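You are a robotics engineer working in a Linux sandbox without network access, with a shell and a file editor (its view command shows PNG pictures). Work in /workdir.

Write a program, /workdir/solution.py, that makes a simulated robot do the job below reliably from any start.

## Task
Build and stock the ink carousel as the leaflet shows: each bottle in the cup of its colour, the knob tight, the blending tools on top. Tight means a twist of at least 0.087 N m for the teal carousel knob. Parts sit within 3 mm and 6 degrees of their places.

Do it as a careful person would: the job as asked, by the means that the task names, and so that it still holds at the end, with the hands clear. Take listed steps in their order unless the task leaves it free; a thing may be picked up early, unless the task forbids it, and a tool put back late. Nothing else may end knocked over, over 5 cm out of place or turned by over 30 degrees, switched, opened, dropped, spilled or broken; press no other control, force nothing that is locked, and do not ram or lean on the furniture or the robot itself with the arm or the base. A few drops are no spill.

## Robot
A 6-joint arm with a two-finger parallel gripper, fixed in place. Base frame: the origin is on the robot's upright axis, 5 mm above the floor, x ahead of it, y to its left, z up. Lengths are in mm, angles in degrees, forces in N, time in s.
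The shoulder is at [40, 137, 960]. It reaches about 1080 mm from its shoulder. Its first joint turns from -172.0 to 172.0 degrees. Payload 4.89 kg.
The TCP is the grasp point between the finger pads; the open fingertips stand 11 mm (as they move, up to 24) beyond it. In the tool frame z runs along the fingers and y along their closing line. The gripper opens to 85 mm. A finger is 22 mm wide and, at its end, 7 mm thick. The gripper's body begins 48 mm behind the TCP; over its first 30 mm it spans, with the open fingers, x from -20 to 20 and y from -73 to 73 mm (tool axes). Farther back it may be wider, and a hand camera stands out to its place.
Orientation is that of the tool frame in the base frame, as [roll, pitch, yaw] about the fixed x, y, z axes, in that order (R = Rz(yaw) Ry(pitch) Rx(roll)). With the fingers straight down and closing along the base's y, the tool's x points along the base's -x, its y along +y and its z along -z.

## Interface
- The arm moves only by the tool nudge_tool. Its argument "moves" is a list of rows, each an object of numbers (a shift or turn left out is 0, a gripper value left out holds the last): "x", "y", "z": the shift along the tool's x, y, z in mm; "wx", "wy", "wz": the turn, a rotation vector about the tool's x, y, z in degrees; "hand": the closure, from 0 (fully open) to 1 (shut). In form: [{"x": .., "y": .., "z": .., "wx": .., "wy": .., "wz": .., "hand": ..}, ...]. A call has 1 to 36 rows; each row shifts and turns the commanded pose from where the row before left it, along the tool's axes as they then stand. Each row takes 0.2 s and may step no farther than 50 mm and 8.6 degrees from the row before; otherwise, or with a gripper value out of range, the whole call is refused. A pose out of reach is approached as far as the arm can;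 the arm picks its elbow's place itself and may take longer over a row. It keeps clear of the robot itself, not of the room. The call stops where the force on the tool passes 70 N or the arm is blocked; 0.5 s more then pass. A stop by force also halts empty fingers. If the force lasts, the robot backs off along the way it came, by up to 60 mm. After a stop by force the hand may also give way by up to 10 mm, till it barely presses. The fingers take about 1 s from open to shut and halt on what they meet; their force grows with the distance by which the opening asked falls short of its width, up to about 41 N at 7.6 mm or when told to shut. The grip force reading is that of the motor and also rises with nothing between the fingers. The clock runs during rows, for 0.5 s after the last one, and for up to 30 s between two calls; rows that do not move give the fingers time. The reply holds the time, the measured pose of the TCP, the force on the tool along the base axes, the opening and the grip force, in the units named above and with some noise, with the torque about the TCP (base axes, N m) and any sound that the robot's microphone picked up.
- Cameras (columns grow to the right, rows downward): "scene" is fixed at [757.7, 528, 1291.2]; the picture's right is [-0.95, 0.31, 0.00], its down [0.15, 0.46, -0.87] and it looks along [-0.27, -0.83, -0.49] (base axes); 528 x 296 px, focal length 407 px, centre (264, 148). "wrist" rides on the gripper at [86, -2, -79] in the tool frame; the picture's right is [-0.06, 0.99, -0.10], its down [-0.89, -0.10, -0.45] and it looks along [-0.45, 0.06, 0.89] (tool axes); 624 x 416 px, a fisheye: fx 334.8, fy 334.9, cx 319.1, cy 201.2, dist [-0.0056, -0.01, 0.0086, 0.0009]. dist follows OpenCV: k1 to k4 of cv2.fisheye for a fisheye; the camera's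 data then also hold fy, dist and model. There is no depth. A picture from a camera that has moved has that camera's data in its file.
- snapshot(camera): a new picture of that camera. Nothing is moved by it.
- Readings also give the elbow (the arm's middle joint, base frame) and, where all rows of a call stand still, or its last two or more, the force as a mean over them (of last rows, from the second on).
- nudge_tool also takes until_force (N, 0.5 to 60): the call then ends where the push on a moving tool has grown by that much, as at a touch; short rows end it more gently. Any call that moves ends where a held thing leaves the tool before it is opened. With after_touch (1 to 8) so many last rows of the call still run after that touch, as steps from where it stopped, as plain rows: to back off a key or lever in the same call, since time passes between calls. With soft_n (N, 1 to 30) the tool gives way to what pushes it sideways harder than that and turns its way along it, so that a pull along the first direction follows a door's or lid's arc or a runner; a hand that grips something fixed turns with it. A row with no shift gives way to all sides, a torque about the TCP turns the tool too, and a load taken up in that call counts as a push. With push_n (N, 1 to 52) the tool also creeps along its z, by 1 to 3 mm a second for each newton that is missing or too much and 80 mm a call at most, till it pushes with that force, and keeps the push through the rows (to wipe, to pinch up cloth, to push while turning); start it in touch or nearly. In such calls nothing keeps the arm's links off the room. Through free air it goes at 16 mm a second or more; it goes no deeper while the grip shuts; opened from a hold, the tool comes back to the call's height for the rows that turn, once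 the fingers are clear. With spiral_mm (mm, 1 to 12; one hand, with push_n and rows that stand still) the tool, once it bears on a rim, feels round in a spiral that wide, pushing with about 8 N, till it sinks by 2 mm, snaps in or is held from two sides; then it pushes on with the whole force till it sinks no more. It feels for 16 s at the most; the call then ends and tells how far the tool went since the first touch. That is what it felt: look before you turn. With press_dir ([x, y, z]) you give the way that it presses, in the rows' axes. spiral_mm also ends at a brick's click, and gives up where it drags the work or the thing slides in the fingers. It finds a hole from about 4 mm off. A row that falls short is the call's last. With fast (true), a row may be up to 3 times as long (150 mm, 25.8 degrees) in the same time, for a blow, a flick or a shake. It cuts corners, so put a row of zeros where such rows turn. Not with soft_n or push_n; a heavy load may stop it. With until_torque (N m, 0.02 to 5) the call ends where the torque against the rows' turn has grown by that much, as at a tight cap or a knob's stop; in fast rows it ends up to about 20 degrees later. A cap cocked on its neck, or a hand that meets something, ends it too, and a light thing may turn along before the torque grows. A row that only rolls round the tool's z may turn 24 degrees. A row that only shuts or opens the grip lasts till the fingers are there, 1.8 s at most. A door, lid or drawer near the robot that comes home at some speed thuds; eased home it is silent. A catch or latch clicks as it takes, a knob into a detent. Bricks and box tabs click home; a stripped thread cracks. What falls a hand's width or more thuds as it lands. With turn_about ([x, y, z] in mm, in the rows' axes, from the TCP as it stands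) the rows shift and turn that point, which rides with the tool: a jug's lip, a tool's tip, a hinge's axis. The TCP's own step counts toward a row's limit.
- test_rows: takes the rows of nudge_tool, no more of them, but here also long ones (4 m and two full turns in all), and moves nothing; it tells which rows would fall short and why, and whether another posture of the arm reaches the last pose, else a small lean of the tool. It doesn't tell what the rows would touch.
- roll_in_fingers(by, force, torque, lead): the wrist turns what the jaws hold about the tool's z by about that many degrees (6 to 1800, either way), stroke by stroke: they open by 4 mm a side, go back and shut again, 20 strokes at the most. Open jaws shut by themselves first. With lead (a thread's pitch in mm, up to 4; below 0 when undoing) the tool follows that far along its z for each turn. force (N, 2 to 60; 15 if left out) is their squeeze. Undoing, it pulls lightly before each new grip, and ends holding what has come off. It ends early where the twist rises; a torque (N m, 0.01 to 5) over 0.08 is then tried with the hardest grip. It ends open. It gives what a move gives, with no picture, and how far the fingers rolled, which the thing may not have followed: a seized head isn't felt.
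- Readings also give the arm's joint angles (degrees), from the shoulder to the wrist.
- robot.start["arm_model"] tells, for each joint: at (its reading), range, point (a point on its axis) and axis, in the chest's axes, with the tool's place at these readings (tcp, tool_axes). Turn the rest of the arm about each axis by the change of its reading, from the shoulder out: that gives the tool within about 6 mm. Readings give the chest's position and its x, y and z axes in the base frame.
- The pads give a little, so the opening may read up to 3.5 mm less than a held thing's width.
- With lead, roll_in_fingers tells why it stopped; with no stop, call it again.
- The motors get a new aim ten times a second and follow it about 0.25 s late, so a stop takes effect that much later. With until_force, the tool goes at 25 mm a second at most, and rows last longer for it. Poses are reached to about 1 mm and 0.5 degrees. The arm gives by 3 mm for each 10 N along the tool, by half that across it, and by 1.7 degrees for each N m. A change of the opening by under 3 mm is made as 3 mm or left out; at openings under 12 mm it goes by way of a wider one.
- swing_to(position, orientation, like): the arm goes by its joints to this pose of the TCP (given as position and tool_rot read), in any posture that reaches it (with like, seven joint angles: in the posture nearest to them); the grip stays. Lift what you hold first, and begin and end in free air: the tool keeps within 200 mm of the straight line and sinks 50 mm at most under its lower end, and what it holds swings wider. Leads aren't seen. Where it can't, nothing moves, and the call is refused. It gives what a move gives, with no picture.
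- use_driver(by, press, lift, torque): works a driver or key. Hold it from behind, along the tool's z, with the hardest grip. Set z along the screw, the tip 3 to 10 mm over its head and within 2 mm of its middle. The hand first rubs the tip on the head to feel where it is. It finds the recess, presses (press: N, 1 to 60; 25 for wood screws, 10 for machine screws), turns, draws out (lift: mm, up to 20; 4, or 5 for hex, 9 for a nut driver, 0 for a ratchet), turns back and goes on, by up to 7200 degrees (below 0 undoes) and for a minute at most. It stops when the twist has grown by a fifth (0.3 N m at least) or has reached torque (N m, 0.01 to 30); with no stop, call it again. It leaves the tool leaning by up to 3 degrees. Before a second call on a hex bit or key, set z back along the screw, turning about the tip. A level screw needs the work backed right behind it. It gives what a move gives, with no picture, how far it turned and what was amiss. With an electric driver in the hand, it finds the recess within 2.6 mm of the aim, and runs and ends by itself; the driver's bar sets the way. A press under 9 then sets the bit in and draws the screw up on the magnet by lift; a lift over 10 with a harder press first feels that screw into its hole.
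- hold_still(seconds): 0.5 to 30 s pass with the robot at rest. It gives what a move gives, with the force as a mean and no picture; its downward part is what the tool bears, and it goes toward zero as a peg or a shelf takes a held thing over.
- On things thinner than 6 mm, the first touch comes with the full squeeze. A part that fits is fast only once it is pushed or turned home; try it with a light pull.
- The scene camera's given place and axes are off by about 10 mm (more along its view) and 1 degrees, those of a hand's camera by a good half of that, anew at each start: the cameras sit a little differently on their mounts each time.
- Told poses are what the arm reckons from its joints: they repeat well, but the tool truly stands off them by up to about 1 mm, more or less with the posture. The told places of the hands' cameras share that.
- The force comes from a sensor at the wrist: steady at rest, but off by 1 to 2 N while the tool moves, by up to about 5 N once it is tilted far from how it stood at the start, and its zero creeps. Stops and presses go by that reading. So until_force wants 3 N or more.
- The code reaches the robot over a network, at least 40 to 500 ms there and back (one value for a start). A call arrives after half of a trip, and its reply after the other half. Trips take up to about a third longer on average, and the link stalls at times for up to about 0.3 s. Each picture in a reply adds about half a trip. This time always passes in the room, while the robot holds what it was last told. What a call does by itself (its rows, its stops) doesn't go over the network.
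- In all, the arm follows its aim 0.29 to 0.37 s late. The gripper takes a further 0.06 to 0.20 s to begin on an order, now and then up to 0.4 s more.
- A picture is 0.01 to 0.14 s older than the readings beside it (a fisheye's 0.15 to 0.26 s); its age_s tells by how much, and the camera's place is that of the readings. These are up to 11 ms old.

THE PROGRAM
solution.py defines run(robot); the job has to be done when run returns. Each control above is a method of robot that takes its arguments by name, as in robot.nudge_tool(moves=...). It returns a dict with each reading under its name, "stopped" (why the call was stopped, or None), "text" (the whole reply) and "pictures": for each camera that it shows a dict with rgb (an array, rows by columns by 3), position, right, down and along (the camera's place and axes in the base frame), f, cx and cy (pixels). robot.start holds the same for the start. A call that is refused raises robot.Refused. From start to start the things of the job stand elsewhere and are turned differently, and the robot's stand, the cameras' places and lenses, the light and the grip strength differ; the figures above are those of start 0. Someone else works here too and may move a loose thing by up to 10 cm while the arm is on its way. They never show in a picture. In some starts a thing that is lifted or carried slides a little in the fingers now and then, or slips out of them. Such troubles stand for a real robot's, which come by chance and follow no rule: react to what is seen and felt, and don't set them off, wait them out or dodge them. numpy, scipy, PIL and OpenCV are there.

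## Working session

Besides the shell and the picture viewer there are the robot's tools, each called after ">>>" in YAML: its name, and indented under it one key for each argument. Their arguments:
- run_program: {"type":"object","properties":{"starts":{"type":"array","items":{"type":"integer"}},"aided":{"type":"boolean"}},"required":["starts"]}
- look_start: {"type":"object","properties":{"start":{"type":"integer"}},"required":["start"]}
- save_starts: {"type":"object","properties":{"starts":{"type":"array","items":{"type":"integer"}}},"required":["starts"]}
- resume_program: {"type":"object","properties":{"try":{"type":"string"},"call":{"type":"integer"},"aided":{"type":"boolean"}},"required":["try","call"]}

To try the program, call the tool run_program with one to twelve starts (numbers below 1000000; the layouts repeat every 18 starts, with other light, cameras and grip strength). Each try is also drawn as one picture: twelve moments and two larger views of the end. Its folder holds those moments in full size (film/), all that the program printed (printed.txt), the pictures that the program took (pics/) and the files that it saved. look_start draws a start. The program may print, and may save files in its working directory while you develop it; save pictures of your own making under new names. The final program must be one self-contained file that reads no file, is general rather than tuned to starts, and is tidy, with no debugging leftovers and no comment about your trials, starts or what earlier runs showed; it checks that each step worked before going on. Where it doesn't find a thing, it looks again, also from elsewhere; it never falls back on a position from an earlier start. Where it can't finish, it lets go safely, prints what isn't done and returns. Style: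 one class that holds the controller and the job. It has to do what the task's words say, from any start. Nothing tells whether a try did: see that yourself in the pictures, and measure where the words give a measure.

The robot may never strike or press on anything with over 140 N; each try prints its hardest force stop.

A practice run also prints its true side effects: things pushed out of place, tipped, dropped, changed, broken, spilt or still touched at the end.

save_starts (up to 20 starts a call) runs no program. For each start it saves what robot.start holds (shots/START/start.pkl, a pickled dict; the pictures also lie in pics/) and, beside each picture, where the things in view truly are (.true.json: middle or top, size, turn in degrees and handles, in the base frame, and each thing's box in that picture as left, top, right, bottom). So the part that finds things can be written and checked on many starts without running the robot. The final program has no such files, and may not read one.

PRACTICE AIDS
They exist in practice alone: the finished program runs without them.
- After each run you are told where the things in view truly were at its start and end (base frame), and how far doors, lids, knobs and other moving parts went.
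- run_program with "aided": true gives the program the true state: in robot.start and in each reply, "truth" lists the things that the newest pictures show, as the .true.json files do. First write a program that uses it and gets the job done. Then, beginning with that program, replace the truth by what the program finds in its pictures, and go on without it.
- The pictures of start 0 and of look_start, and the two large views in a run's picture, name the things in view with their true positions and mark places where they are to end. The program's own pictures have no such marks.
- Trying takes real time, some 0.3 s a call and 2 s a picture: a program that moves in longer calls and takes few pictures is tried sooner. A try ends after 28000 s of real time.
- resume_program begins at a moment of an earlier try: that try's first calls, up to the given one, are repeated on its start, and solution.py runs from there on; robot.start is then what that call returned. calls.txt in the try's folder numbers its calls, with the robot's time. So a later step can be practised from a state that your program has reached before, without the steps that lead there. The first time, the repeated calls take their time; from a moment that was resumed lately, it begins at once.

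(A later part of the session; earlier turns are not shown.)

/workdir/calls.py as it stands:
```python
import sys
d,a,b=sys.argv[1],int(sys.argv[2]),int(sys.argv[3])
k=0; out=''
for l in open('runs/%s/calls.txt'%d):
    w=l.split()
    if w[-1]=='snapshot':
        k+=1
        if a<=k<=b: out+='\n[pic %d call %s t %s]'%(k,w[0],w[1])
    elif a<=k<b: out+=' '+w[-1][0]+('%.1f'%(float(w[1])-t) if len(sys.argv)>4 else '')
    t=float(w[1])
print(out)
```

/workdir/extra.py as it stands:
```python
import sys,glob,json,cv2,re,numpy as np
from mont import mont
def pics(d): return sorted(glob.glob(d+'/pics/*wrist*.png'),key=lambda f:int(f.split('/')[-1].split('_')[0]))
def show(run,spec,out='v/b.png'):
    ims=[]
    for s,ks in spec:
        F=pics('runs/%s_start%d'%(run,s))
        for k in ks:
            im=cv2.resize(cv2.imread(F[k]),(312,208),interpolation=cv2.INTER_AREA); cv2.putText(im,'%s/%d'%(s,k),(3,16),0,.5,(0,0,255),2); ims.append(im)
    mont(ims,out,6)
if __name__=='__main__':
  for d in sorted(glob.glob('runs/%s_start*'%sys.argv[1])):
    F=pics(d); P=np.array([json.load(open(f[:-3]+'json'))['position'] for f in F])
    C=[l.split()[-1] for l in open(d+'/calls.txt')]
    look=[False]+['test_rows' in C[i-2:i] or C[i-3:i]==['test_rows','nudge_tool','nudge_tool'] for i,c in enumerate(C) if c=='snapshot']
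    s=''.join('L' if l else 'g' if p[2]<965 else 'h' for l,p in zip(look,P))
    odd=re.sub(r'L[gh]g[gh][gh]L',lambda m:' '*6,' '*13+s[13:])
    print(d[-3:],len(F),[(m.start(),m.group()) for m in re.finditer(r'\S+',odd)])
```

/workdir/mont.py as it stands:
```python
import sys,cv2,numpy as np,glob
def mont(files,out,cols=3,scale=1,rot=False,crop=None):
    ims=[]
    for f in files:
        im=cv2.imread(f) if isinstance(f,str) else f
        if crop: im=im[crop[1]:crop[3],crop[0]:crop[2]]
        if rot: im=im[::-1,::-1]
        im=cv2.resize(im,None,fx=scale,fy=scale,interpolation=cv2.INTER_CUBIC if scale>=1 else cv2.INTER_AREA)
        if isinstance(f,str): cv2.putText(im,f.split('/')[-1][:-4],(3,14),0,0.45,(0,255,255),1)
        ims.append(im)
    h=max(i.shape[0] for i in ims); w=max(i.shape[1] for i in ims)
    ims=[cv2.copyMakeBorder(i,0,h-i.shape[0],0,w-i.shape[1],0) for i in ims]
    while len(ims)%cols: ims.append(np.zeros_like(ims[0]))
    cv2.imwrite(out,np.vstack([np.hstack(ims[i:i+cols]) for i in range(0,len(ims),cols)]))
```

View /workdir/v/b.png

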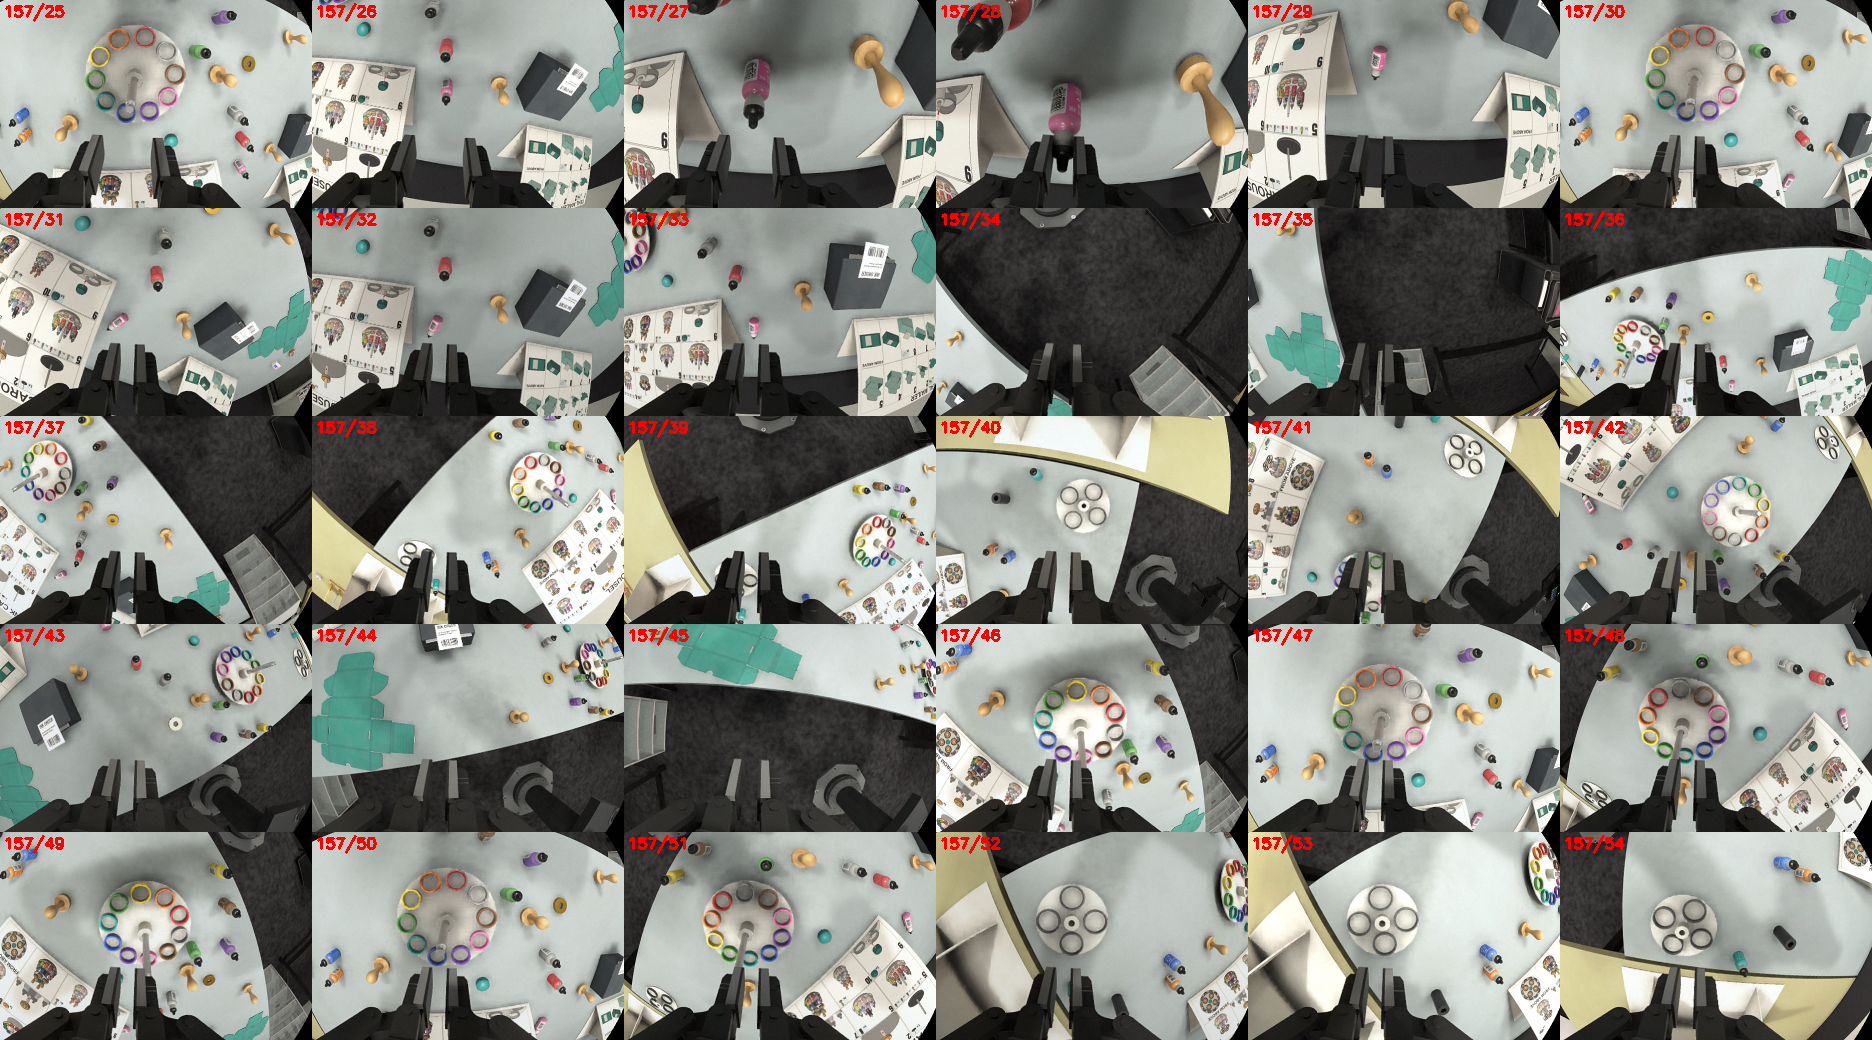

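View /workdir/runs/049_start157/film.png

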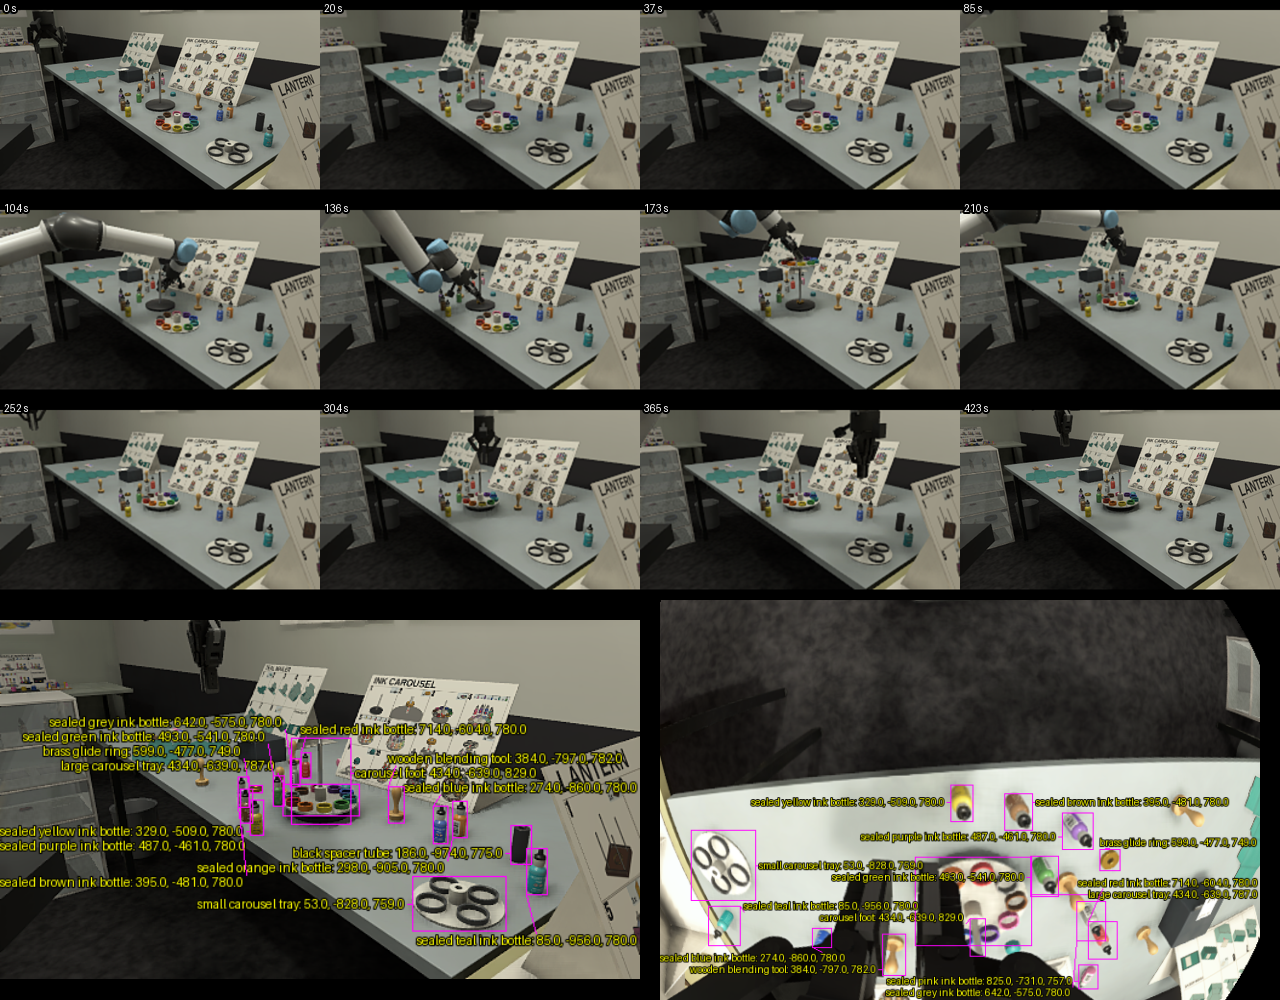

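```bash
cd /workdir && cat runs/049_start160/printed.txt; python -c "
from extra import show
show('049',[(160,[14,16,18,20,22,24,26,28,29,30,31,32,93,95,96,97,100,101,102,103,104,105,108,110,112,113,114,117,137,138])])"
```

```text
The knob is tight at 0.27 N m.
The carousel is built and stocked.
```

View /workdir/v/b.png

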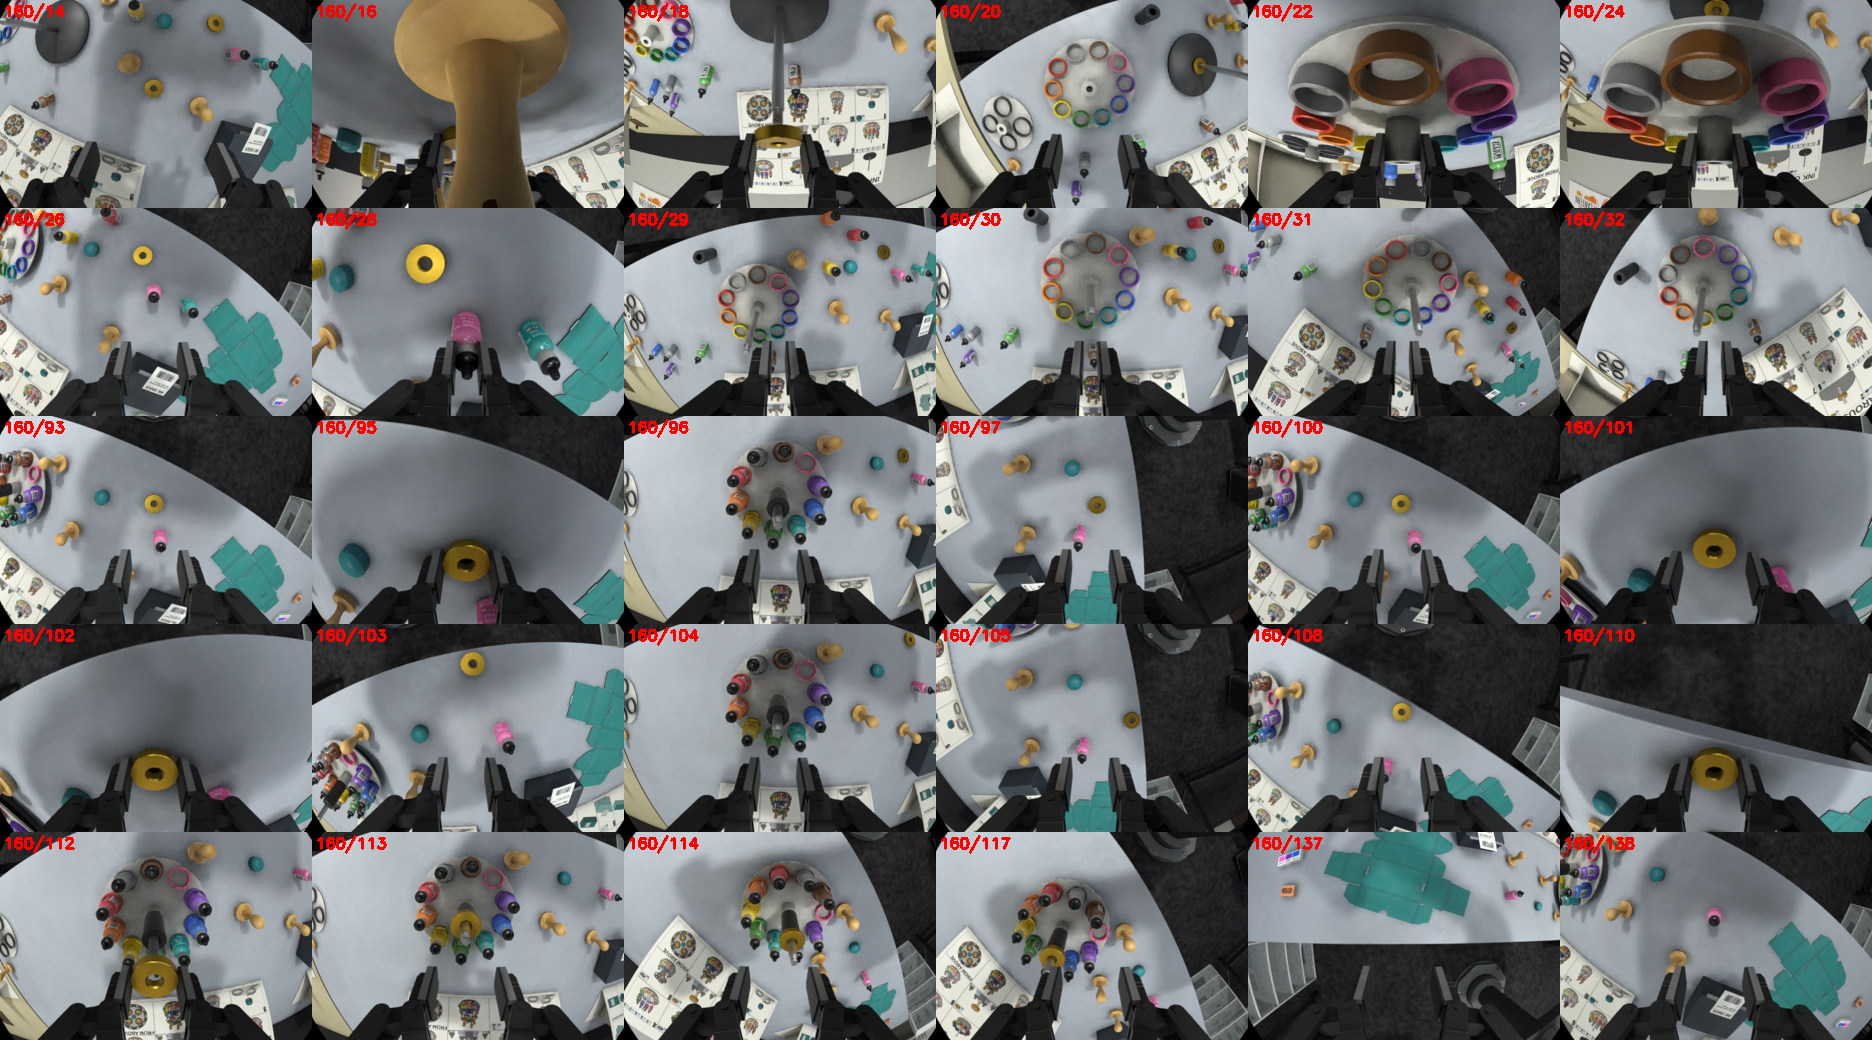

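```bash
cd /workdir && cat src/40_plan.py; cat resume_build.py; cat src/dev.py
```

```text
    # ---------------------------------------------------------------- planning

    def clear_height(self):
        """The height above which the hand and what it holds pass over every part."""
        return max(self.surface(part)[:, 2].max() for part in self.carousel()) + 22

    def hand_points(self, opening):
        """Points on the hand in the tool frame: those on the pads, and the rest."""
        boxes = self.finger_boxes(min(opening, FULL_OPENING)) + list(HAND_BOXES)
        return (np.concatenate([self.box_points(*box, 4) for box in boxes[:4]]),
                np.concatenate([self.box_points(*box, 8) for box in boxes[4:]]))

    @staticmethod
    def endwise(part, rot):
        return abs(part.rot[:, 2] @ rot[:, 1]) > 0.7

    def grip_width(self, part, rot):
        if self.endwise(part, rot):
            return self.shapes[part.kind].height * self.scale
        return (GRIPS[part.kind][2] if self.upright(part) else part.grip[1]) * self.scale

    def grip_position(self, part, rot):
        """Where the TCP goes to grip a part with the tool turned so."""
        (height, depth), axis = np.multiply(GRIPS[part.kind][:2], self.scale), part.rot[:, 2]
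        point, slope = part.base + axis * height, axis @ rot
        if not self.upright(part):
            point = self.middle(part) if self.endwise(part, rot) else part.base + axis * part.grip[0] * self.scale
            depth, slope = min(point[2] - self.table - 2, 10.0), rot[2]
        sine, cosine = abs(slope[[0, 2]])
        from_side = min(11.0, 0.6 * depth / max(sine, 1e-6)) if self.upright(part) or self.endwise(part, rot) else 11.0
        from_tip = (depth - from_side * sine) / cosine
        tip = self.fingertip(self.grip_width(part, rot))
        return point - rot @ [np.sign(slope[0]) * (from_side - 11), 0, tip - from_tip]

    def grips(self, part):
        """Families of tool orientations for gripping a part; within a family it sits alike in the hand."""
        axis = part.rot[:, 2]
        if not self.lying(part):
            lean = Rotation.align_vectors([axis * np.sign(axis[2])], [UP])[0].as_matrix()
            return [[lean @ pointing(heading, pitch) for heading in HEADINGS] for pitch in PITCHES]
        by_ends = self.shapes[part.kind].height * self.scale < FULL_OPENING - 5 and abs(axis[2]) < 0.2
        sides = (0, 180, 90, 270) if by_ends else (0, 180)
        return [[pointing(azimuth_of(axis) + side, pitch)] for side in sides for pitch in PITCHES + (54, -54)]

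    def tall_points(self, obstacles):
        """Points on the obstacles that are high enough to meet the arm's links."""
        points = np.concatenate([self.surface(part)[::4] for part in obstacles])
        return points[points[:, 2] > self.table + 50]

    def arm_cost(self, position, rot, tall_points):
        """How awkward a pose is for the arm; it is kept over the area that the parts show to be open."""
        arm = self.posture(position, rot)
        if min(arm.spare, self.posture(position + UP * 90, rot).spare) < 6 or abs(arm.roll) > 166:
            return np.inf
        corners = np.r_[[position - rot[:, 2] * 190], arm.chain]
        links = np.concatenate([np.linspace(a, b, 4) for a, b in zip(corners, corners[1:])])
        gap = min(cdist(links, tall_points).min(), links[:, 2].min() - self.table) - LINK_RADIUS
        if gap < 5:
            return np.inf
        spots = np.r_[np.array([[0, 50, -55], [0, -50, -55], [85, 0, -100], [-40, 0, -110]]) @ rot.T + position, links]
        sizes = np.r_[np.full(4, 20.0), np.full(len(links), LINK_RADIUS)]
        intrusion = (outside(self.open_area, spots) + sizes - 25 - 0.4 * (spots[:, 2] - self.table)).max()
        return (0.5 * max(intrusion, 0) + 0.6 * max(30 - gap, 0) + 0.3 * max(30 - arm.spare, 0)
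                + max(-106 - arm.swing, 0) + 0.15 * max(330 - np.hypot(*arm.chain[1, :2]), 0)
                + 0.015 * abs(arm.roll) + 0.1 * max(abs(arm.roll) - 140, 0))

    def gap_above(self, points, obstacles):
        """The least gap between obstacles and points that come straight down to their places."""
        gap = 40.0
        for part in obstacles:
            shape, middle = self.shapes[part.kind], self.middle(part)
            size = np.hypot(shape.radius, shape.height / 2) * self.scale + 12
            near = points[(np.linalg.norm((points - middle)[:, :2], axis=1) < size) & (points[:, 2] < middle[2] + size)]
            if len(near):
                rises = np.arange(0, max(middle[2] + size - near[:, 2].min(), 1), 7.0)
                gap = min(gap, self.distance(part, near + rises[:, None, None] * UP).min())
        return gap

    def failed_at(self, position, rot):
        """How often much the same pose has come to nothing."""
        return sum(np.linalg.norm(position - spot) < 15 and np.trace(rot.T @ attitude) > 2.8
                   for spot, attitude in self.failures)

    def best_pose(self, options, opening, obstacles, bound, stroke=None):
        """The cheapest of (cost, position, rot) options that is clear and in reach, if it costs less than the bound.

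        With a stroke, the hand is to move on that way from the pose.
        """
        pads, rest = self.hand_points(opening)
        shifts = [np.zeros(3)] if stroke is None else np.linspace(0, stroke, 5)
        tall = self.tall_points(obstacles)
        options = sorted(((cost + max(self.arm_cost(position + shift, rot, tall) for shift in shifts[::4])
                           + 30 * self.failed_at(position, rot), position, rot)
                          for cost, position, rot in options), key=lambda option: option[0])
        clear, refusals = [], 0
        while refusals < 10:
            if clear and (not options or clear[0][0] <= min(options[0][0], bound)):
                cost, position, rot = clear.pop(0)
                if cost >= bound:
                    break
                if self.reachable(self.way_to(position, rot) + [(position + shifts[-1], rot)]):
                    return Record(cost=cost, position=position, rot=rot)
                refusals += 1
            elif options and options[0][0] < bound:
                cost, position, rot = options.pop(0)
                points = np.r_[pads, rest] @ rot.T + position
                gap = min(self.gap_above(np.concatenate([points + shift for shift in shifts]), obstacles),
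                          points[len(pads):, 2].min() - self.table)
                if gap > 2:
                    clear.append((cost + 2.5 * max(10 - gap, 0), position, rot))
                    clear.sort(key=lambda option: option[0])
            else:
                break
        return None

    def plan_setting(self, part, position, rot, seat, obstacles, bound=WORST_COST):
        """The best pose for setting a part on a seat after gripping it at this pose."""
        axis = part.rot[:, 2] @ rot
        if self.endwise(part, rot):
            pitch = np.degrees(np.arcsin(-rot[2, 0])) if seat.tilt else np.inf
        else:
            pitch = min(wrap(np.degrees(np.arctan2(-axis[0], -axis[2])) + np.array([seat.tilt, -seat.tilt])), key=abs)
        cost = 0.2 * abs(pitch) + 3 * (pitch < -5) + 3 * abs(rot[2, 0]) + 12 * self.endwise(part, rot)
        if abs(pitch) > seat.most_pitch or cost >= bound:
            return None
        options, base, relative = [], (part.base - position) @ rot, rot.T @ part.rot
        for heading in HEADINGS + azimuth_of(seat.carrier.rot[:, 0]):
            setting = pointing(heading, pitch)
            place = self.seat_place(seat, part.kind, setting @ relative)
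            crosswise = 8 * (1 + setting @ axis @ unit(place * [1, 1, 0])) if seat.tilt else 0.0
            options.append((cost + crosswise, place - setting @ base, setting))
        return self.best_pose(options, self.grip_width(part, rot) + RELEASE_PLAY, obstacles, bound)

    def plan(self, part, seat, ignored=()):
        """The tool's orientations for taking a part and for setting it on a seat; None if there are none."""
        best, bound, obstacles = None, WORST_COST, self.others(part, *ignored)
        if self.gap_above(self.surface(part) + UP * 6, obstacles) < -1.5:
            return None
        for grip in [None] if self.upright(part) else TOPPLED_GRIPS[part.kind]:
            part.grip = grip
            for rots in self.grips(part):
                options = [(0.0, self.grip_position(part, rot), rot) for rot in rots]
                setting = self.plan_setting(part, *options[0][1:], seat, obstacles, bound)
                taking = setting and self.best_pose(options, self.grip_width(part, rots[0]) + GRIP_PLAY, obstacles,
                                                    bound - setting.cost)
                if taking:
                    best, bound = (taking.rot, setting.rot), taking.cost + setting.cost
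            if best:
                break
        return best

    def blocker(self, part, seats):
        """A neighbour that has to go before the part can be taken to one of the seats; None if that doesn't help."""
        gaps = [(self.apart(other, part) - self.shapes[other.kind].radius, other) for other in self.others(part)
                if not other.mounted or other.kind in ('bottle', 'tool')]
        near = [other for gap, other in sorted(gaps, key=lambda pair: pair[0])[:7] if gap < 120]
        for count, other in enumerate(near, 1):
            if any(self.plan(part, seat, near[:count]) for seat in seats):
                return other
        return None

    def room_at(self, spots, part):
        """The free room round a part at each of these spots on the table."""
        kept_free = self.shapes['large tray'].radius * self.scale + 30
        room = np.linalg.norm((spots - self.foot.base)[:, :2], axis=1) - kept_free
        for other in self.others(part):
            room = np.minimum(room, cdist(spots[:, :2], self.surface(other)[::5, :2]).min(1))
        return room - self.shapes[part.kind].radius * self.scale

    def plan_push(self, part):
        """A pose and a stroke for the shut fingers that slide a part along the table to more room."""
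        best, bound, obstacles = None, WORST_COST, self.others(part)
        points, middle = self.surface(part), self.middle(part)
        height = min(points[:, 2].max() - self.table - 1, 12.0)
        for direction in np.arange(0, 360, 12):
            along = polar(1, direction)
            way = points + np.linspace(10, PUSH_LENGTH, 7)[:, None, None] * along
            if min(self.distance(other, way).min() for other in obstacles) < -1.5:
                continue
            end = middle + along * PUSH_LENGTH
            cost = (30 - min(self.room_at(end[None], part)[0], 30) + max(np.hypot(*end[:2]) - 850, 0) / 4
                    + max(outside(self.work_area, end), 0) / 2) / 2
            behind = np.r_[middle[:2], self.table + height] + along * (((points - middle) @ along).min() - 18)
            options = []
            for side, pitch, offset in product((90, -90), (0, 15, 27, 37), (-8, -4, 0, 4, 8)):
                rot = pointing(direction + side, pitch)
                from_tip = (height - 1.5 - (11 - offset) * abs(rot[2, 0])) / abs(rot[2, 2])
                if from_tip > 1:
                    options.append((cost + pitch / 10 + abs(offset) / 2,
                                    behind - rot @ [offset, 0, self.fingertip(0) - from_tip], rot))
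            pose = cost < bound and self.best_pose(options, 0.0, obstacles, bound, along * (PUSH_LENGTH + 10))
            if pose:
                best, bound = (pose.position, pose.rot, along * (PUSH_LENGTH + 10)), pose.cost
        return best

    @staticmethod
    def make_seat(carrier, offset, entry, tilt=0.0, most_pitch=56.0):
        """A place on a carrier, in nominal mm; a part meets the post or cup there `entry` above it."""
        return Record(carrier=carrier, offset=np.array(offset, float), entry=entry, tilt=tilt, most_pitch=most_pitch)

    def seat_place(self, seat, kind=None, rot=None):
        """Where the base of a part on this seat is."""
        place = seat.carrier.base + seat.carrier.rot @ seat.offset * self.scale
        if seat.tilt:
            return self.resting(kind, place, seat.tilt, azimuth_of(rot[:, 2])).base
        return place

    def free_seat(self, part, tilt=0.0):
        """A roomy spot on the table within easy reach, near the part if there is a choice.

        A part is laid only where the arm has room to lean in and stand it up later.
        """
        spots = np.array([polar(radius, azimuth, self.table) for radius in range(565, 760 if tilt else 830, 15)
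                          for azimuth in np.arange(LAST_AZIMUTH, 60, 1.5)])
        spots = spots[outside(self.work_area, spots) < -25]
        away = np.linalg.norm((spots - part.base)[:, :2], axis=1)
        merit = np.minimum(self.room_at(spots, part), 90 if tilt else 60) - 0.04 * away - 100 * (away < 60)
        if tilt:
            tall = self.tall_points(self.others(part))
            for skew in (-12, 12):
                merit -= [min(self.arm_cost(spot + UP * 12, pointing(azimuth_of(spot) + skew, 50), tall), 100)
                          for spot in spots]
        return self.make_seat(Record(base=spots[merit.argmax()], rot=np.eye(3), mounted=False), (0, 0, 0), 0, tilt)

    def raised(self, position, rot):
        """The pose above this one that clears all parts, drawn in toward the robot as far as its reach asks."""
        lowest = (np.concatenate(self.hand_points(self.opening)) @ rot[2]).min()
        if self.held is not None:
            lowest = min(lowest, ((self.surface(self.held) - self.position) @ self.rot @ rot[2]).min())
        position = np.r_[position[:2], max(self.clear_height() - lowest, position[2])]
        while self.posture(position, rot).spare < 12:
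            position = position - polar(8, azimuth_of(position))
        return position, rot

    def way_to(self, position, rot):
        """The poses that lead up, across and straight down to a pose."""
        ends = []
        for spot, attitude in ((self.position, self.rot), (position, rot)):
            top = self.raised(spot, attitude)
            ends.append([(np.r_[spot[:2], min(spot[2] + 90, top[0][2])], attitude), top])
        across = [ends[0][1], ends[1][1]]
        turning = abs(self.attitude(*across[0]) - self.attitude(*across[1]))[0] > 60
        if turning or abs(wrap(azimuth_of(position) - azimuth_of(self.position))) > 45:
            across = [(polar(np.clip(np.hypot(*spot[:2]), 610, 700), max(azimuth_of(spot), -65), spot[2]), attitude)
                      for spot, attitude in across]
            return ends[0] + across + ends[1][::-1] + [(position, rot)]
        return ends[0] + ends[1][::-1] + [(position, rot)]

import sys,pickle,base64,subprocess,zlib
subprocess.run(['python','build.py'])
from t26 import load
b,P=load(sys.argv[1]); state=(P[int(sys.argv[2])]['state'],b.work_area,b.open_area)
subprocess.run(['python','build.py','dev'])
open('solution.py','a').write('''
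import base64,zlib
STATE=%r
def _build(s):
    (s.mount,s.table,s.scale,s.parts),s.work_area,s.open_area=pickle.loads(zlib.decompress(base64.b64decode(STATE))); s.foot=s.of_kind('foot')[0]
    s.inspect_carousel()
    %s
Dev.build=_build
'''%(base64.b64encode(zlib.compress(pickle.dumps(state))),sys.argv[3]))
import pickle, time, traceback, copy
np.set_printoptions(suppress=True, precision=1, linewidth=250)
DROP={}; LATE=16; SKIP=(); JAM=0; PUSH=(); OFF=0
#OPT
def log(*a): print(*a, file=open('log.txt', 'a'))
SK=('clock','position','tool_rot','force','mean force','torque','grip_width','grasp_force','elbow','chest position','chest axes','joint angles',"joints allow a turn about the tool's z of")
class Dev(CarouselBuilder):
    def __init__(s, robot):
        s.rng=np.random.default_rng(int(abs(robot.start['position'][0])*10)); s.pics=[]; s.truth=robot.start.get('truth',[]); super().__init__(robot)
    def tr(s,part):
        T=[t for t in s.truth if part.kind.split()[0] in t['name'] and part.name.split()[0] in t['name']]
        if not T: return ''
        t=min(T,key=lambda t:np.linalg.norm(s.middle(part)-t['centre']))
        return 'err %s tilt %s'%(s.middle(part)-t['centre'],t['tilt'])
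    def snap(s):
        rep=s.robot.snapshot(camera='wrist'); c=rep['pictures']['wrist']; s.truth=rep.get('truth',[])
        s.pics.append(dict(c,rgb=None,p=s.position,R=s.rot,w=s.opening,state=(s.mount,s.table,s.scale,copy.deepcopy(s.parts)),held=[i for i,p in enumerate(s.parts) if p is s.held],truth=s.truth,by=traceback.extract_stack()[-2].name))
        return s.make_view(c,s.position,s.rot,s.opening)
    def nudge(s,rows,**o):
        r=super().nudge(rows,**o)
        extra=[l[:200].replace("the force on the tool changed by as much as was asked; the commanded pose now lies on the row's line, as far along as the tool got",'FORCE') for l in s.reply['text'].split('\n') if l.split(':')[0] not in SK]
        if extra or 'until_torque' in o or len(rows)==1: log('      .',s.reply['clock'],s.position,'F',s.reply['force'],'T',s.reply['torque'][2],'w',s.opening,'j6',s.reply['joint angles'][-1],extra)
        if 'until_torque' in o:
            s.strokes+=1
            if s.strokes==JAM: return False
        return r
    def reachable(s,w):
        r=super().reachable(w)
        if not r:
            rows=s.rows_through(w,130,44)
            log('    unreachable',w[-1][0],s.attitude(*w[-1]),len(rows),s.robot.test_rows(moves=rows[:36])['text'][:170])
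        return r
    def take_stock(s):
        super().take_stock(); log('stock mount',s.mount,'table %.1f scale %.4f'%(s.table,s.scale),[(t['foot_top_z'],t['size']) for t in s.truth[:1]],s.tr(s.foot))
    def plan(s,part,seat,*a):
        t=time.process_time(); r=super().plan(part,seat,*a)
        if s.quiet: return r
        log('PLAN',part.name,part.base,'r%.0f'%np.hypot(*part.base[:2]),'->',s.seat_place(seat,part.kind,np.eye(3)),'aside'*(not seat.carrier.mounted),r and [s.attitude(part.base,r[0])[[0,2]],s.attitude(s.foot.base,r[1])[[0,2]]],'%.1fs'%(time.process_time()-t),'pic',len(s.pics),'t',s.reply['clock']); return r
    def refit(s,group,views,*a,**k):
        r=super().refit(group,views,*a,**k); by=traceback.extract_stack()[-2].name
        if by!='review': log('    refit',by,group[0].name,len(views),r,'sup %.2f %.0f'%s.support(group[0],views[:1],s.others(group[0])),s.tr(group[0]))
        return r
    def check_hold(s,view):
        p=s.held; a=s.support(p,[view]); b=p.base; r=super().check_hold(view); log('    hold',r,'w',s.opening,'sup %.2f %.0f'%a,s.tr(p),'pic',len(s.pics)-1,'' if b is p.base else 'NOTE slid %s'%(p.base-b)); return r
    def plan_push(s,part):
        t=time.process_time(); r=super().plan_push(part); log('NOTE push',part.name,s.middle(part),r and (r[0],s.attitude(r[0],r[1]),r[2]),'%.1fs'%(time.process_time()-t)); return r
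    def bring(s,seat,rot):
        p=s.held
        if DROP and not hasattr(p,'dropped') and s.rng.random()<DROP.get(p.kind,0):
            p.dropped=True; rows=s.rows_through(s.way_to(*s.hover(seat,rot,seat.entry*s.scale+7))[:-2],30)
            k=int(s.rng.integers(2,min(len(rows),LATE)+1)); w=s.opening; rows=rows[:k]; rows[max(k-2,0)]['hand']=1-(w+7)/85.2
            s.nudge(rows); s.set_opening(w-7); log('NOTE drop',p.name,p.base,'k',k,'from post %.0f'%s.apart(p,s.foot)); return s.holding()
        p.dropped=True
        return super().bring(seat,rot)
    def build_tier(s,steps):
        super().build_tier([x for x in steps if x[0].name.split()[0] not in SKIP])
    def read(s,r):
        super().read(r)
        if 'rolled' in r.get('text',''): log('NOTE roll',[l[:300] for l in r['text'].split('\n') if l.split(':')[0] not in SK],s.position,s.opening)
    def steady_force(s):
        f=super().steady_force(); log('      steady',f,'mean force' in s.reply,s.position); return f
    def check_stock(s):
        super().check_stock(); log('stock check',[p.name for p in s.parts if p.lost])
    def blocker(s,part,seats):
        t=time.process_time(); s.quiet=True; r=super().blocker(part,seats); s.quiet=False; log('NOTE blocker',r and r.name,'%.0fs'%(time.process_time()-t)); return r
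    quiet=False; strokes=0
    def tighten(s,idle):
        if s.strokes==JAM: log('NOTE jam'); return True
        r=super().tighten(idle); log('NOTE tighten',r,'%.2f'%(s.twist()-idle),'above %.1f'%(s.held.base-s.seat_place(s.held.seat))[2]); return r
    def install(s,part):
        if part.name in PUSH and s.rng.random()<.5: s.inspect(part); s.push_clear(part)
        try: super().install(part)
        except RuntimeError as e:
            if not DROP: raise
            log('NOTE GAVE UP',e,'pic',len(s.pics)-1)
            gone=[p for p in s.parts if p.lost]
            s.parts=[p for p in s.parts if not p.lost and p is not part]
            for p in gone+[part]: p.mounted=True
            if any(p.kind not in ('bottle','tool') for p in gone+[part]): raise
    def lower(s,seat,rot,*a):
        if OFF and seat.carrier.mounted:
            e=polar(s.rng.uniform(.5,1)*OFF,s.rng.uniform(0,360)); s.held.base=s.held.base+e; s.hold(s.held); log('  offset',e); s.settle(*s.hover(seat,rot,seat.entry*s.scale+7))
        p=s.held; r=super().lower(seat,rot,*a); log('  lower',r,p.base-s.seat_place(seat,p.kind,p.rot)); return r
    def find_lost(s,part):
        L=[p for p in s.parts if p.lost]
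        if L: log('  LOST',[(p.name,s.tr(p)) for p in L],'pic',len(s.pics)-1)
        t=time.process_time(); super().find_lost(part); log('  took %.0fs'%(time.process_time()-t))
    def recognise(s,f,v):
        L=[p for p in s.parts if p.lost]; super().recognise(f,v)
        for p in L:
            if not p.lost: log('  FOUND',p.name,p.base,p.rot[:,2],'%.2f'%f.merit,s.tr(p),'pic',len(s.pics)-1)
for _n in ('take','catch_thread','screw_down','seated','set_aside','find_carousel'):
    def _w(s,*a,_n=_n,**k):
        r=getattr(CarouselBuilder,_n)(s,*a,**k)
        if not r or _n in ('catch_thread','screw_down','set_aside'): log('  '+_n.upper(),r,'pic',len(s.pics)-1)
        return r
    setattr(Dev,_n,_w)
def run(robot):
    b=Dev(robot); build=b.build
    def wrapped():
        try: build(); log('DONE')
        except Exception: log('FAILED',traceback.format_exc()[-700:]); raise
    b.build=wrapped
    try: b.run()
    finally: pickle.dump(b.pics,open('log.pkl','wb')); log('cpu %.0f'%time.process_time())
```

```bash
cd /workdir && python calls.py 049_start160 14 33 t; python calls.py 049_start160 93 114 t; python calls.py 049_start160 147 166 t; python -c "
from extra import show
show('049',[(160,[15,16,17,21,22,23,45,46,47,48,49,50,94,95,147,148,149,150,151,152,153,154,155,159,160,161,162,163,164,186])])"; cat t26.py
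```

```text
[pic 14 call 42 t 100.3] t1.3 t0.6 t0.8 n2.9 n7.3 n5.4
[pic 15 call 49 t 119.1] n2.6 n2.3
[pic 16 call 52 t 124.6] n2.6 n6.0
[pic 17 call 55 t 133.7] n2.6
[pic 18 call 57 t 136.9] n2.2 h1.6 n3.0 n1.6 n1.8 n8.3 n5.3 n2.4 n3.1 t0.5 n3.1
[pic 19 call 69 t 170.5] t0.9 n3.0
[pic 20 call 72 t 174.9] t1.6 t0.5 n1.8 n3.9 n5.1
[pic 21 call 78 t 188.4] n2.3 n3.1 n2.3
[pic 22 call 82 t 196.6] n2.6 n4.8
[pic 23 call 85 t 204.5] n2.8
[pic 24 call 87 t 207.9] n2.1 n1.7 n1.8 h1.6 n3.1 n8.4 n6.2 n1.9 n2.9 t0.6 n3.1
[pic 25 call 99 t 241.8] t1.2 n3.5
[pic 26 call 102 t 247.0] t0.9 t0.5 n1.9 n2.9 n5.0
[pic 27 call 108 t 258.8] n3.8 n2.2
[pic 28 call 111 t 265.4] n2.1 n5.4
[pic 29 call 114 t 273.4] n2.3 t0.5 n2.4
[pic 30 call 118 t 279.3] t1.1 n3.3
[pic 31 call 121 t 284.3] t1.1 n3.9
[pic 32 call 124 t 289.9] t1.1 n3.6
[pic 33 call 127 t 295.2]

[pic 93 call 410 t 925.4] t1.0 t0.6 n2.0 n3.3 n5.2
[pic 94 call 416 t 938.0] n2.0 n2.5 n2.9
[pic 95 call 420 t 946.1] n2.3 n3.1 t0.5 n3.3
[pic 96 call 425 t 955.9] t1.2 n3.9
[pic 97 call 428 t 961.6] t0.8 n3.5
[pic 98 call 431 t 966.5] t0.7 n3.3
[pic 99 call 434 t 971.0] t3.7 n3.3
[pic 100 call 437 t 978.5] t1.0 t0.5 n2.2 n3.8 n5.1
[pic 101 call 443 t 991.7] n2.1 n1.7 n2.5 n2.3
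[pic 102 call 448 t 1000.8] n2.6 n2.1
[pic 103 call 451 t 1006.0] n2.6 t0.5 n3.2
[pic 104 call 455 t 1012.8] t1.2 n4.0
[pic 105 call 458 t 1018.6] t0.7 n3.4
[pic 106 call 461 t 1023.4] t0.8 n3.3
[pic 107 call 464 t 1028.0] t3.7 n3.5
[pic 108 call 467 t 1035.6] t0.9 t0.5 n2.3 n3.2 n5.1
[pic 109 call 473 t 1048.0] n2.1 n2.3 n2.3
[pic 110 call 477 t 1055.3] n2.8 n5.5
[pic 111 call 480 t 1064.0] n2.8
[pic 112 call 482 t 1067.3] h2.2 n7.1 n2.2 n2.4 t0.6 n2.1
[pic 113 call 489 t 1084.5] t1.2 n3.6
[pic 114 call 492 t 1089.8]

[pic 147 call 601 t 1326.2] t1.0 t0.6 n2.1 n2.9 n5.4
[pic 148 call 607 t 1338.7] n2.1 n1.7 n1.6 n2.8 n2.3
[pic 149 call 613 t 1349.7] n2.6 n6.1
[pic 150 call 616 t 1359.0] n2.8
[pic 151 call 618 t 1362.3] n2.4 h1.5 n6.0 n2.1 n2.2 t0.7 n2.1
[pic 152 call 626 t 1379.8] t1.1 n2.9
[pic 153 call 629 t 1384.3] t1.0 t0.5 n2.2 n2.9 n5.1
[pic 154 call 635 t 1396.6] n3.4 t0.6 n3.0
[pic 155 call 639 t 1404.0] t1.0 n3.8
[pic 156 call 642 t 1409.3] t0.8 n3.3
[pic 157 call 645 t 1413.8] t0.8 n3.3
[pic 158 call 648 t 1418.5] t3.4 n3.4
[pic 159 call 651 t 1425.9] t0.9 t0.6 n1.8 n3.2 n5.3
[pic 160 call 657 t 1438.2] n2.0 n1.7 n1.6 n3.0 n2.4
[pic 161 call 663 t 1449.5] n2.5 n4.7
[pic 162 call 666 t 1457.2] n2.7
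[pic 163 call 668 t 1460.5] h2.2 n2.3 n2.4 n1.8 n1.6 n4.3 n2.1 n8.3 n1.7 n1.7 n1.7 n1.8 n2.2 n8.6 n2.6 n8.3 n1.7 n1.7 n2.6 n13.9 n2.0 n8.4 n1.7 n1.7 n1.7 n1.7 n2.7 n10.9 n2.5 n8.4 n1.7 n2.7 n10.1 n2.7 n8.3 n1.8 n1.7 n1.8 n1.8 n2.1 n11.6 n2.0 n8.2 n1.7 n1.7 n1.7 n1.7 n2.1 n9.1 n2.1 n8.3 n1.7 n1.7 n1.7 n1.8 n2.6 n8.7 n2.0 n8.4 n1.4 n1.8 n1.7 n2.1 n2.1 n1.9 n1.3 n1.3 n1.4 n1.3 n1.3 n1.3 n1.4 n1.4 n1.3 n1.4 n1.3 n1.2 n1.4 n1.3 n1.3 n1.2 n1.5 n1.3 n1.3 n1.4 n1.3 n1.3 n1.3 n1.3 n1.3 n1.4 n1.3 n1.2 n2.0 n2.2 t0.6 n3.7
[pic 164 call 766 t 1746.3] t0.9 n3.4
[pic 165 call 769 t 1751.2] t0.9 t0.5 n1.8 n2.5 n5.1
[pic 166 call 775 t 1762.6]
import pickle,glob,sys,numpy as np,copy,time
from solution import *
np.set_printoptions(suppress=True,precision=1,linewidth=200)
def load(f):
    pics=pickle.load(open(f,'rb')); b=CarouselBuilder.__new__(CarouselBuilder)
    b.shapes={k:b.build_shape(k) for k in SECTIONS}; b.failures=[]; b.held=None
    first=[p for p in pics if p['state'][3] and any(q.mounted for q in p['state'][3])][0]
    places=[p.base[:2] for p in first['state'][3]]
    by_robot=[polar(350,azimuth_of(p)+a)[:2] for p in places for a in (-40,40)]
    b.work_area=ConvexHull(places).equations; b.open_area=ConvexHull(places+by_robot).equations
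    b.mount,b.table,b.scale,b.parts=pics[-1]['state']; b.foot=b.of_kind('foot')[0]
    b.position,b.rot,b.opening=pics[-1]['p'],pics[-1]['R'],30.
    b.reachable=lambda w:True
    return b,pics
if __name__=='__main__':
    b,pics=load(sorted(glob.glob('runs/*_start14/log.pkl')+glob.glob('runs/*_start32/log.pkl')+glob.glob('runs/*_start104/log.pkl'))[-1])
    print(b.table,b.scale,b.foot.base,[p.name for p in b.parts if not p.mounted])
    t=b.of_kind('tool')[2]; t.mounted=False; seat=t.seat
    t2=b.of_kind('tool')[3]; t2.mounted=False; t2.base=np.array([130,-850,b.table])
    for xy in ((150,-720),(122,-710),(190,-830)):
        r=b.resting('tool',np.r_[xy,b.table],97,95); t.base,t.rot=r.base,r.rot
        print('tool',b.middle(t),t.rot[:,2])
        obst=b.others(t); tall=np.concatenate([b.surface(p)[::4] for p in obst]); tall=tall[tall[:,2]>b.table+50]
        for name,s in (('cup',seat),('free',b.free_seat(t,0))):
            print(name,b.seat_place(s))
            for grip in TOPPLED_GRIPS['tool'][:1]:
                t.grip=grip
                for rots in b.grips(t):
                    rot=rots[0]; pos=b.grip_position(t,rot)
                    st=b.plan_setting(t,pos,rot,s,obst,1e9)
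                    if st:
                        arm=b.posture(pos,rot); corners=np.r_[[pos-rot[:,2]*190],arm.chain]
                        links=np.concatenate([np.linspace(a,c,4) for a,c in zip(corners,corners[1:])])
                        print('  ',b.attitude(pos,rot),'set %.0f'%st.cost,b.attitude(st.position,st.rot),'take %.0f'%b.arm_cost(pos,rot,tall),'gap %.0f'%(cdist(links,tall).min()-60),'roll %.0f swing %.0f'%(arm.roll,arm.swing))
```

View /workdir/v/b.png

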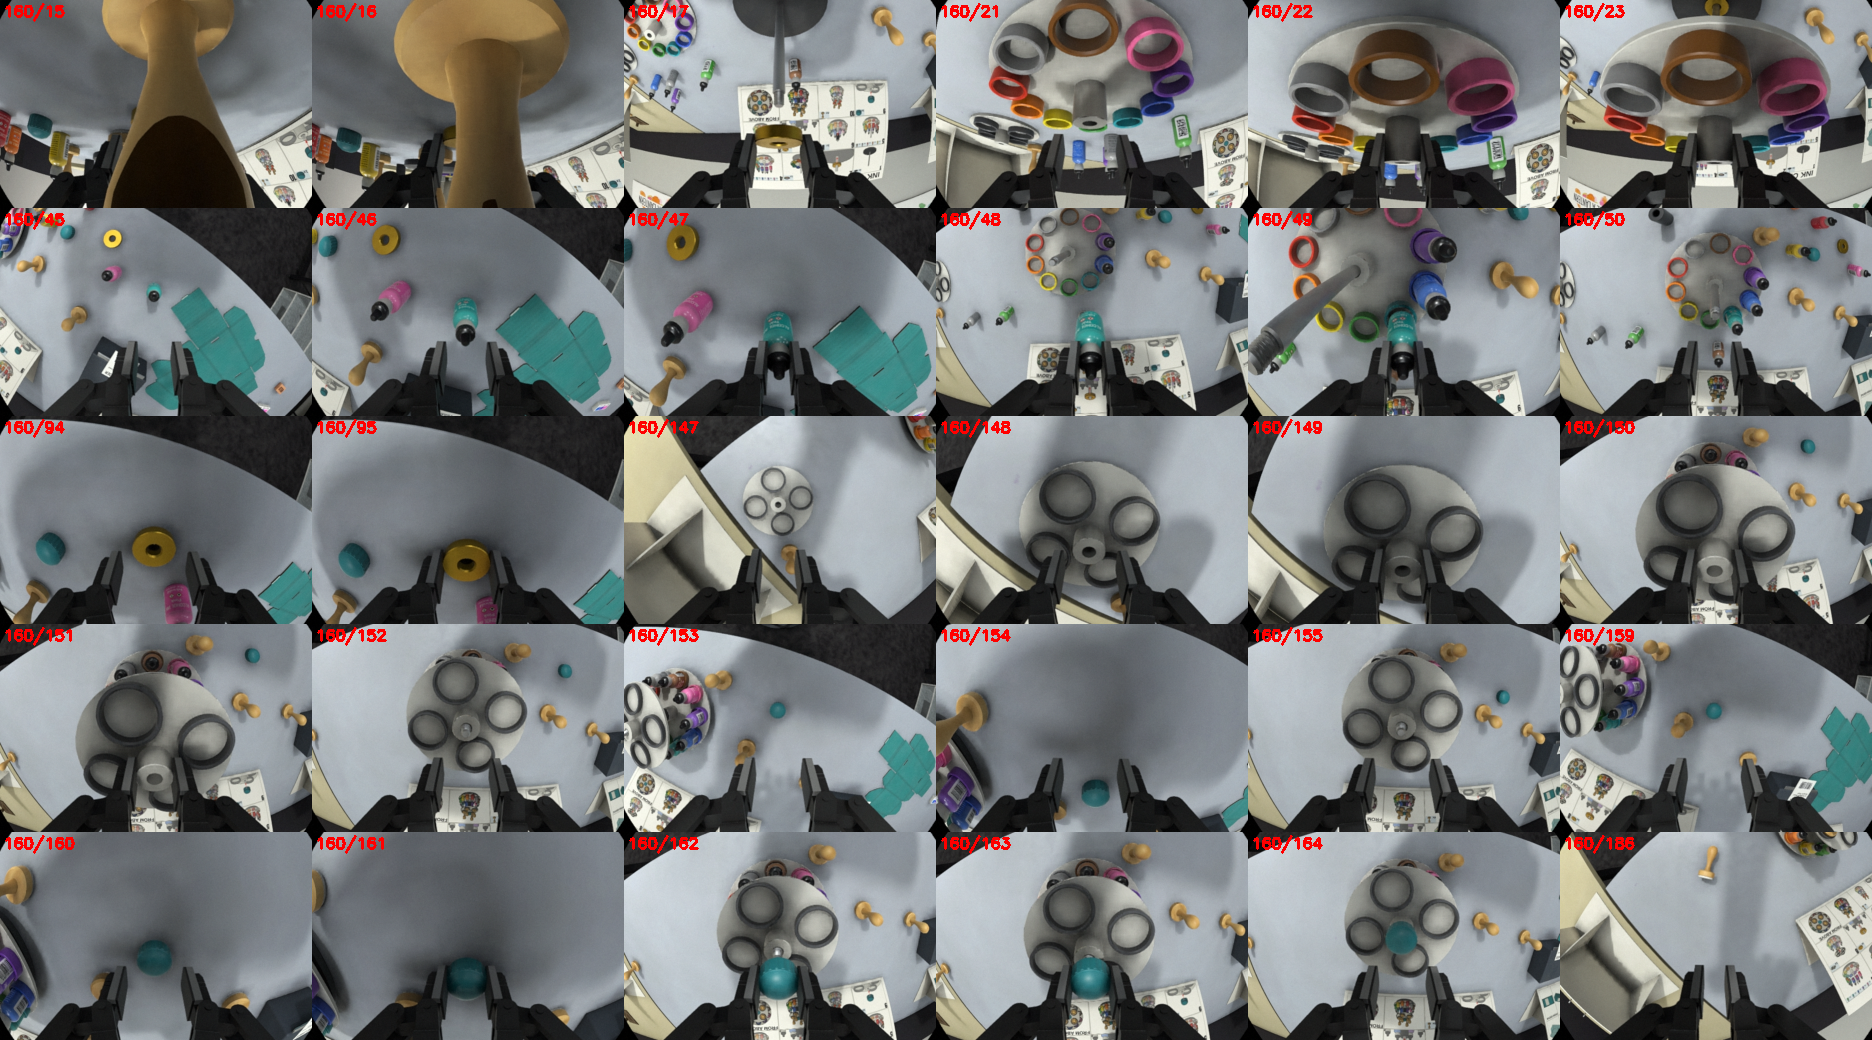

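```bash
cd /workdir && cat > solution.py <<'E'
def run(robot):
    print(robot.start['text'][:900])
E
```

```text
(no output)
```

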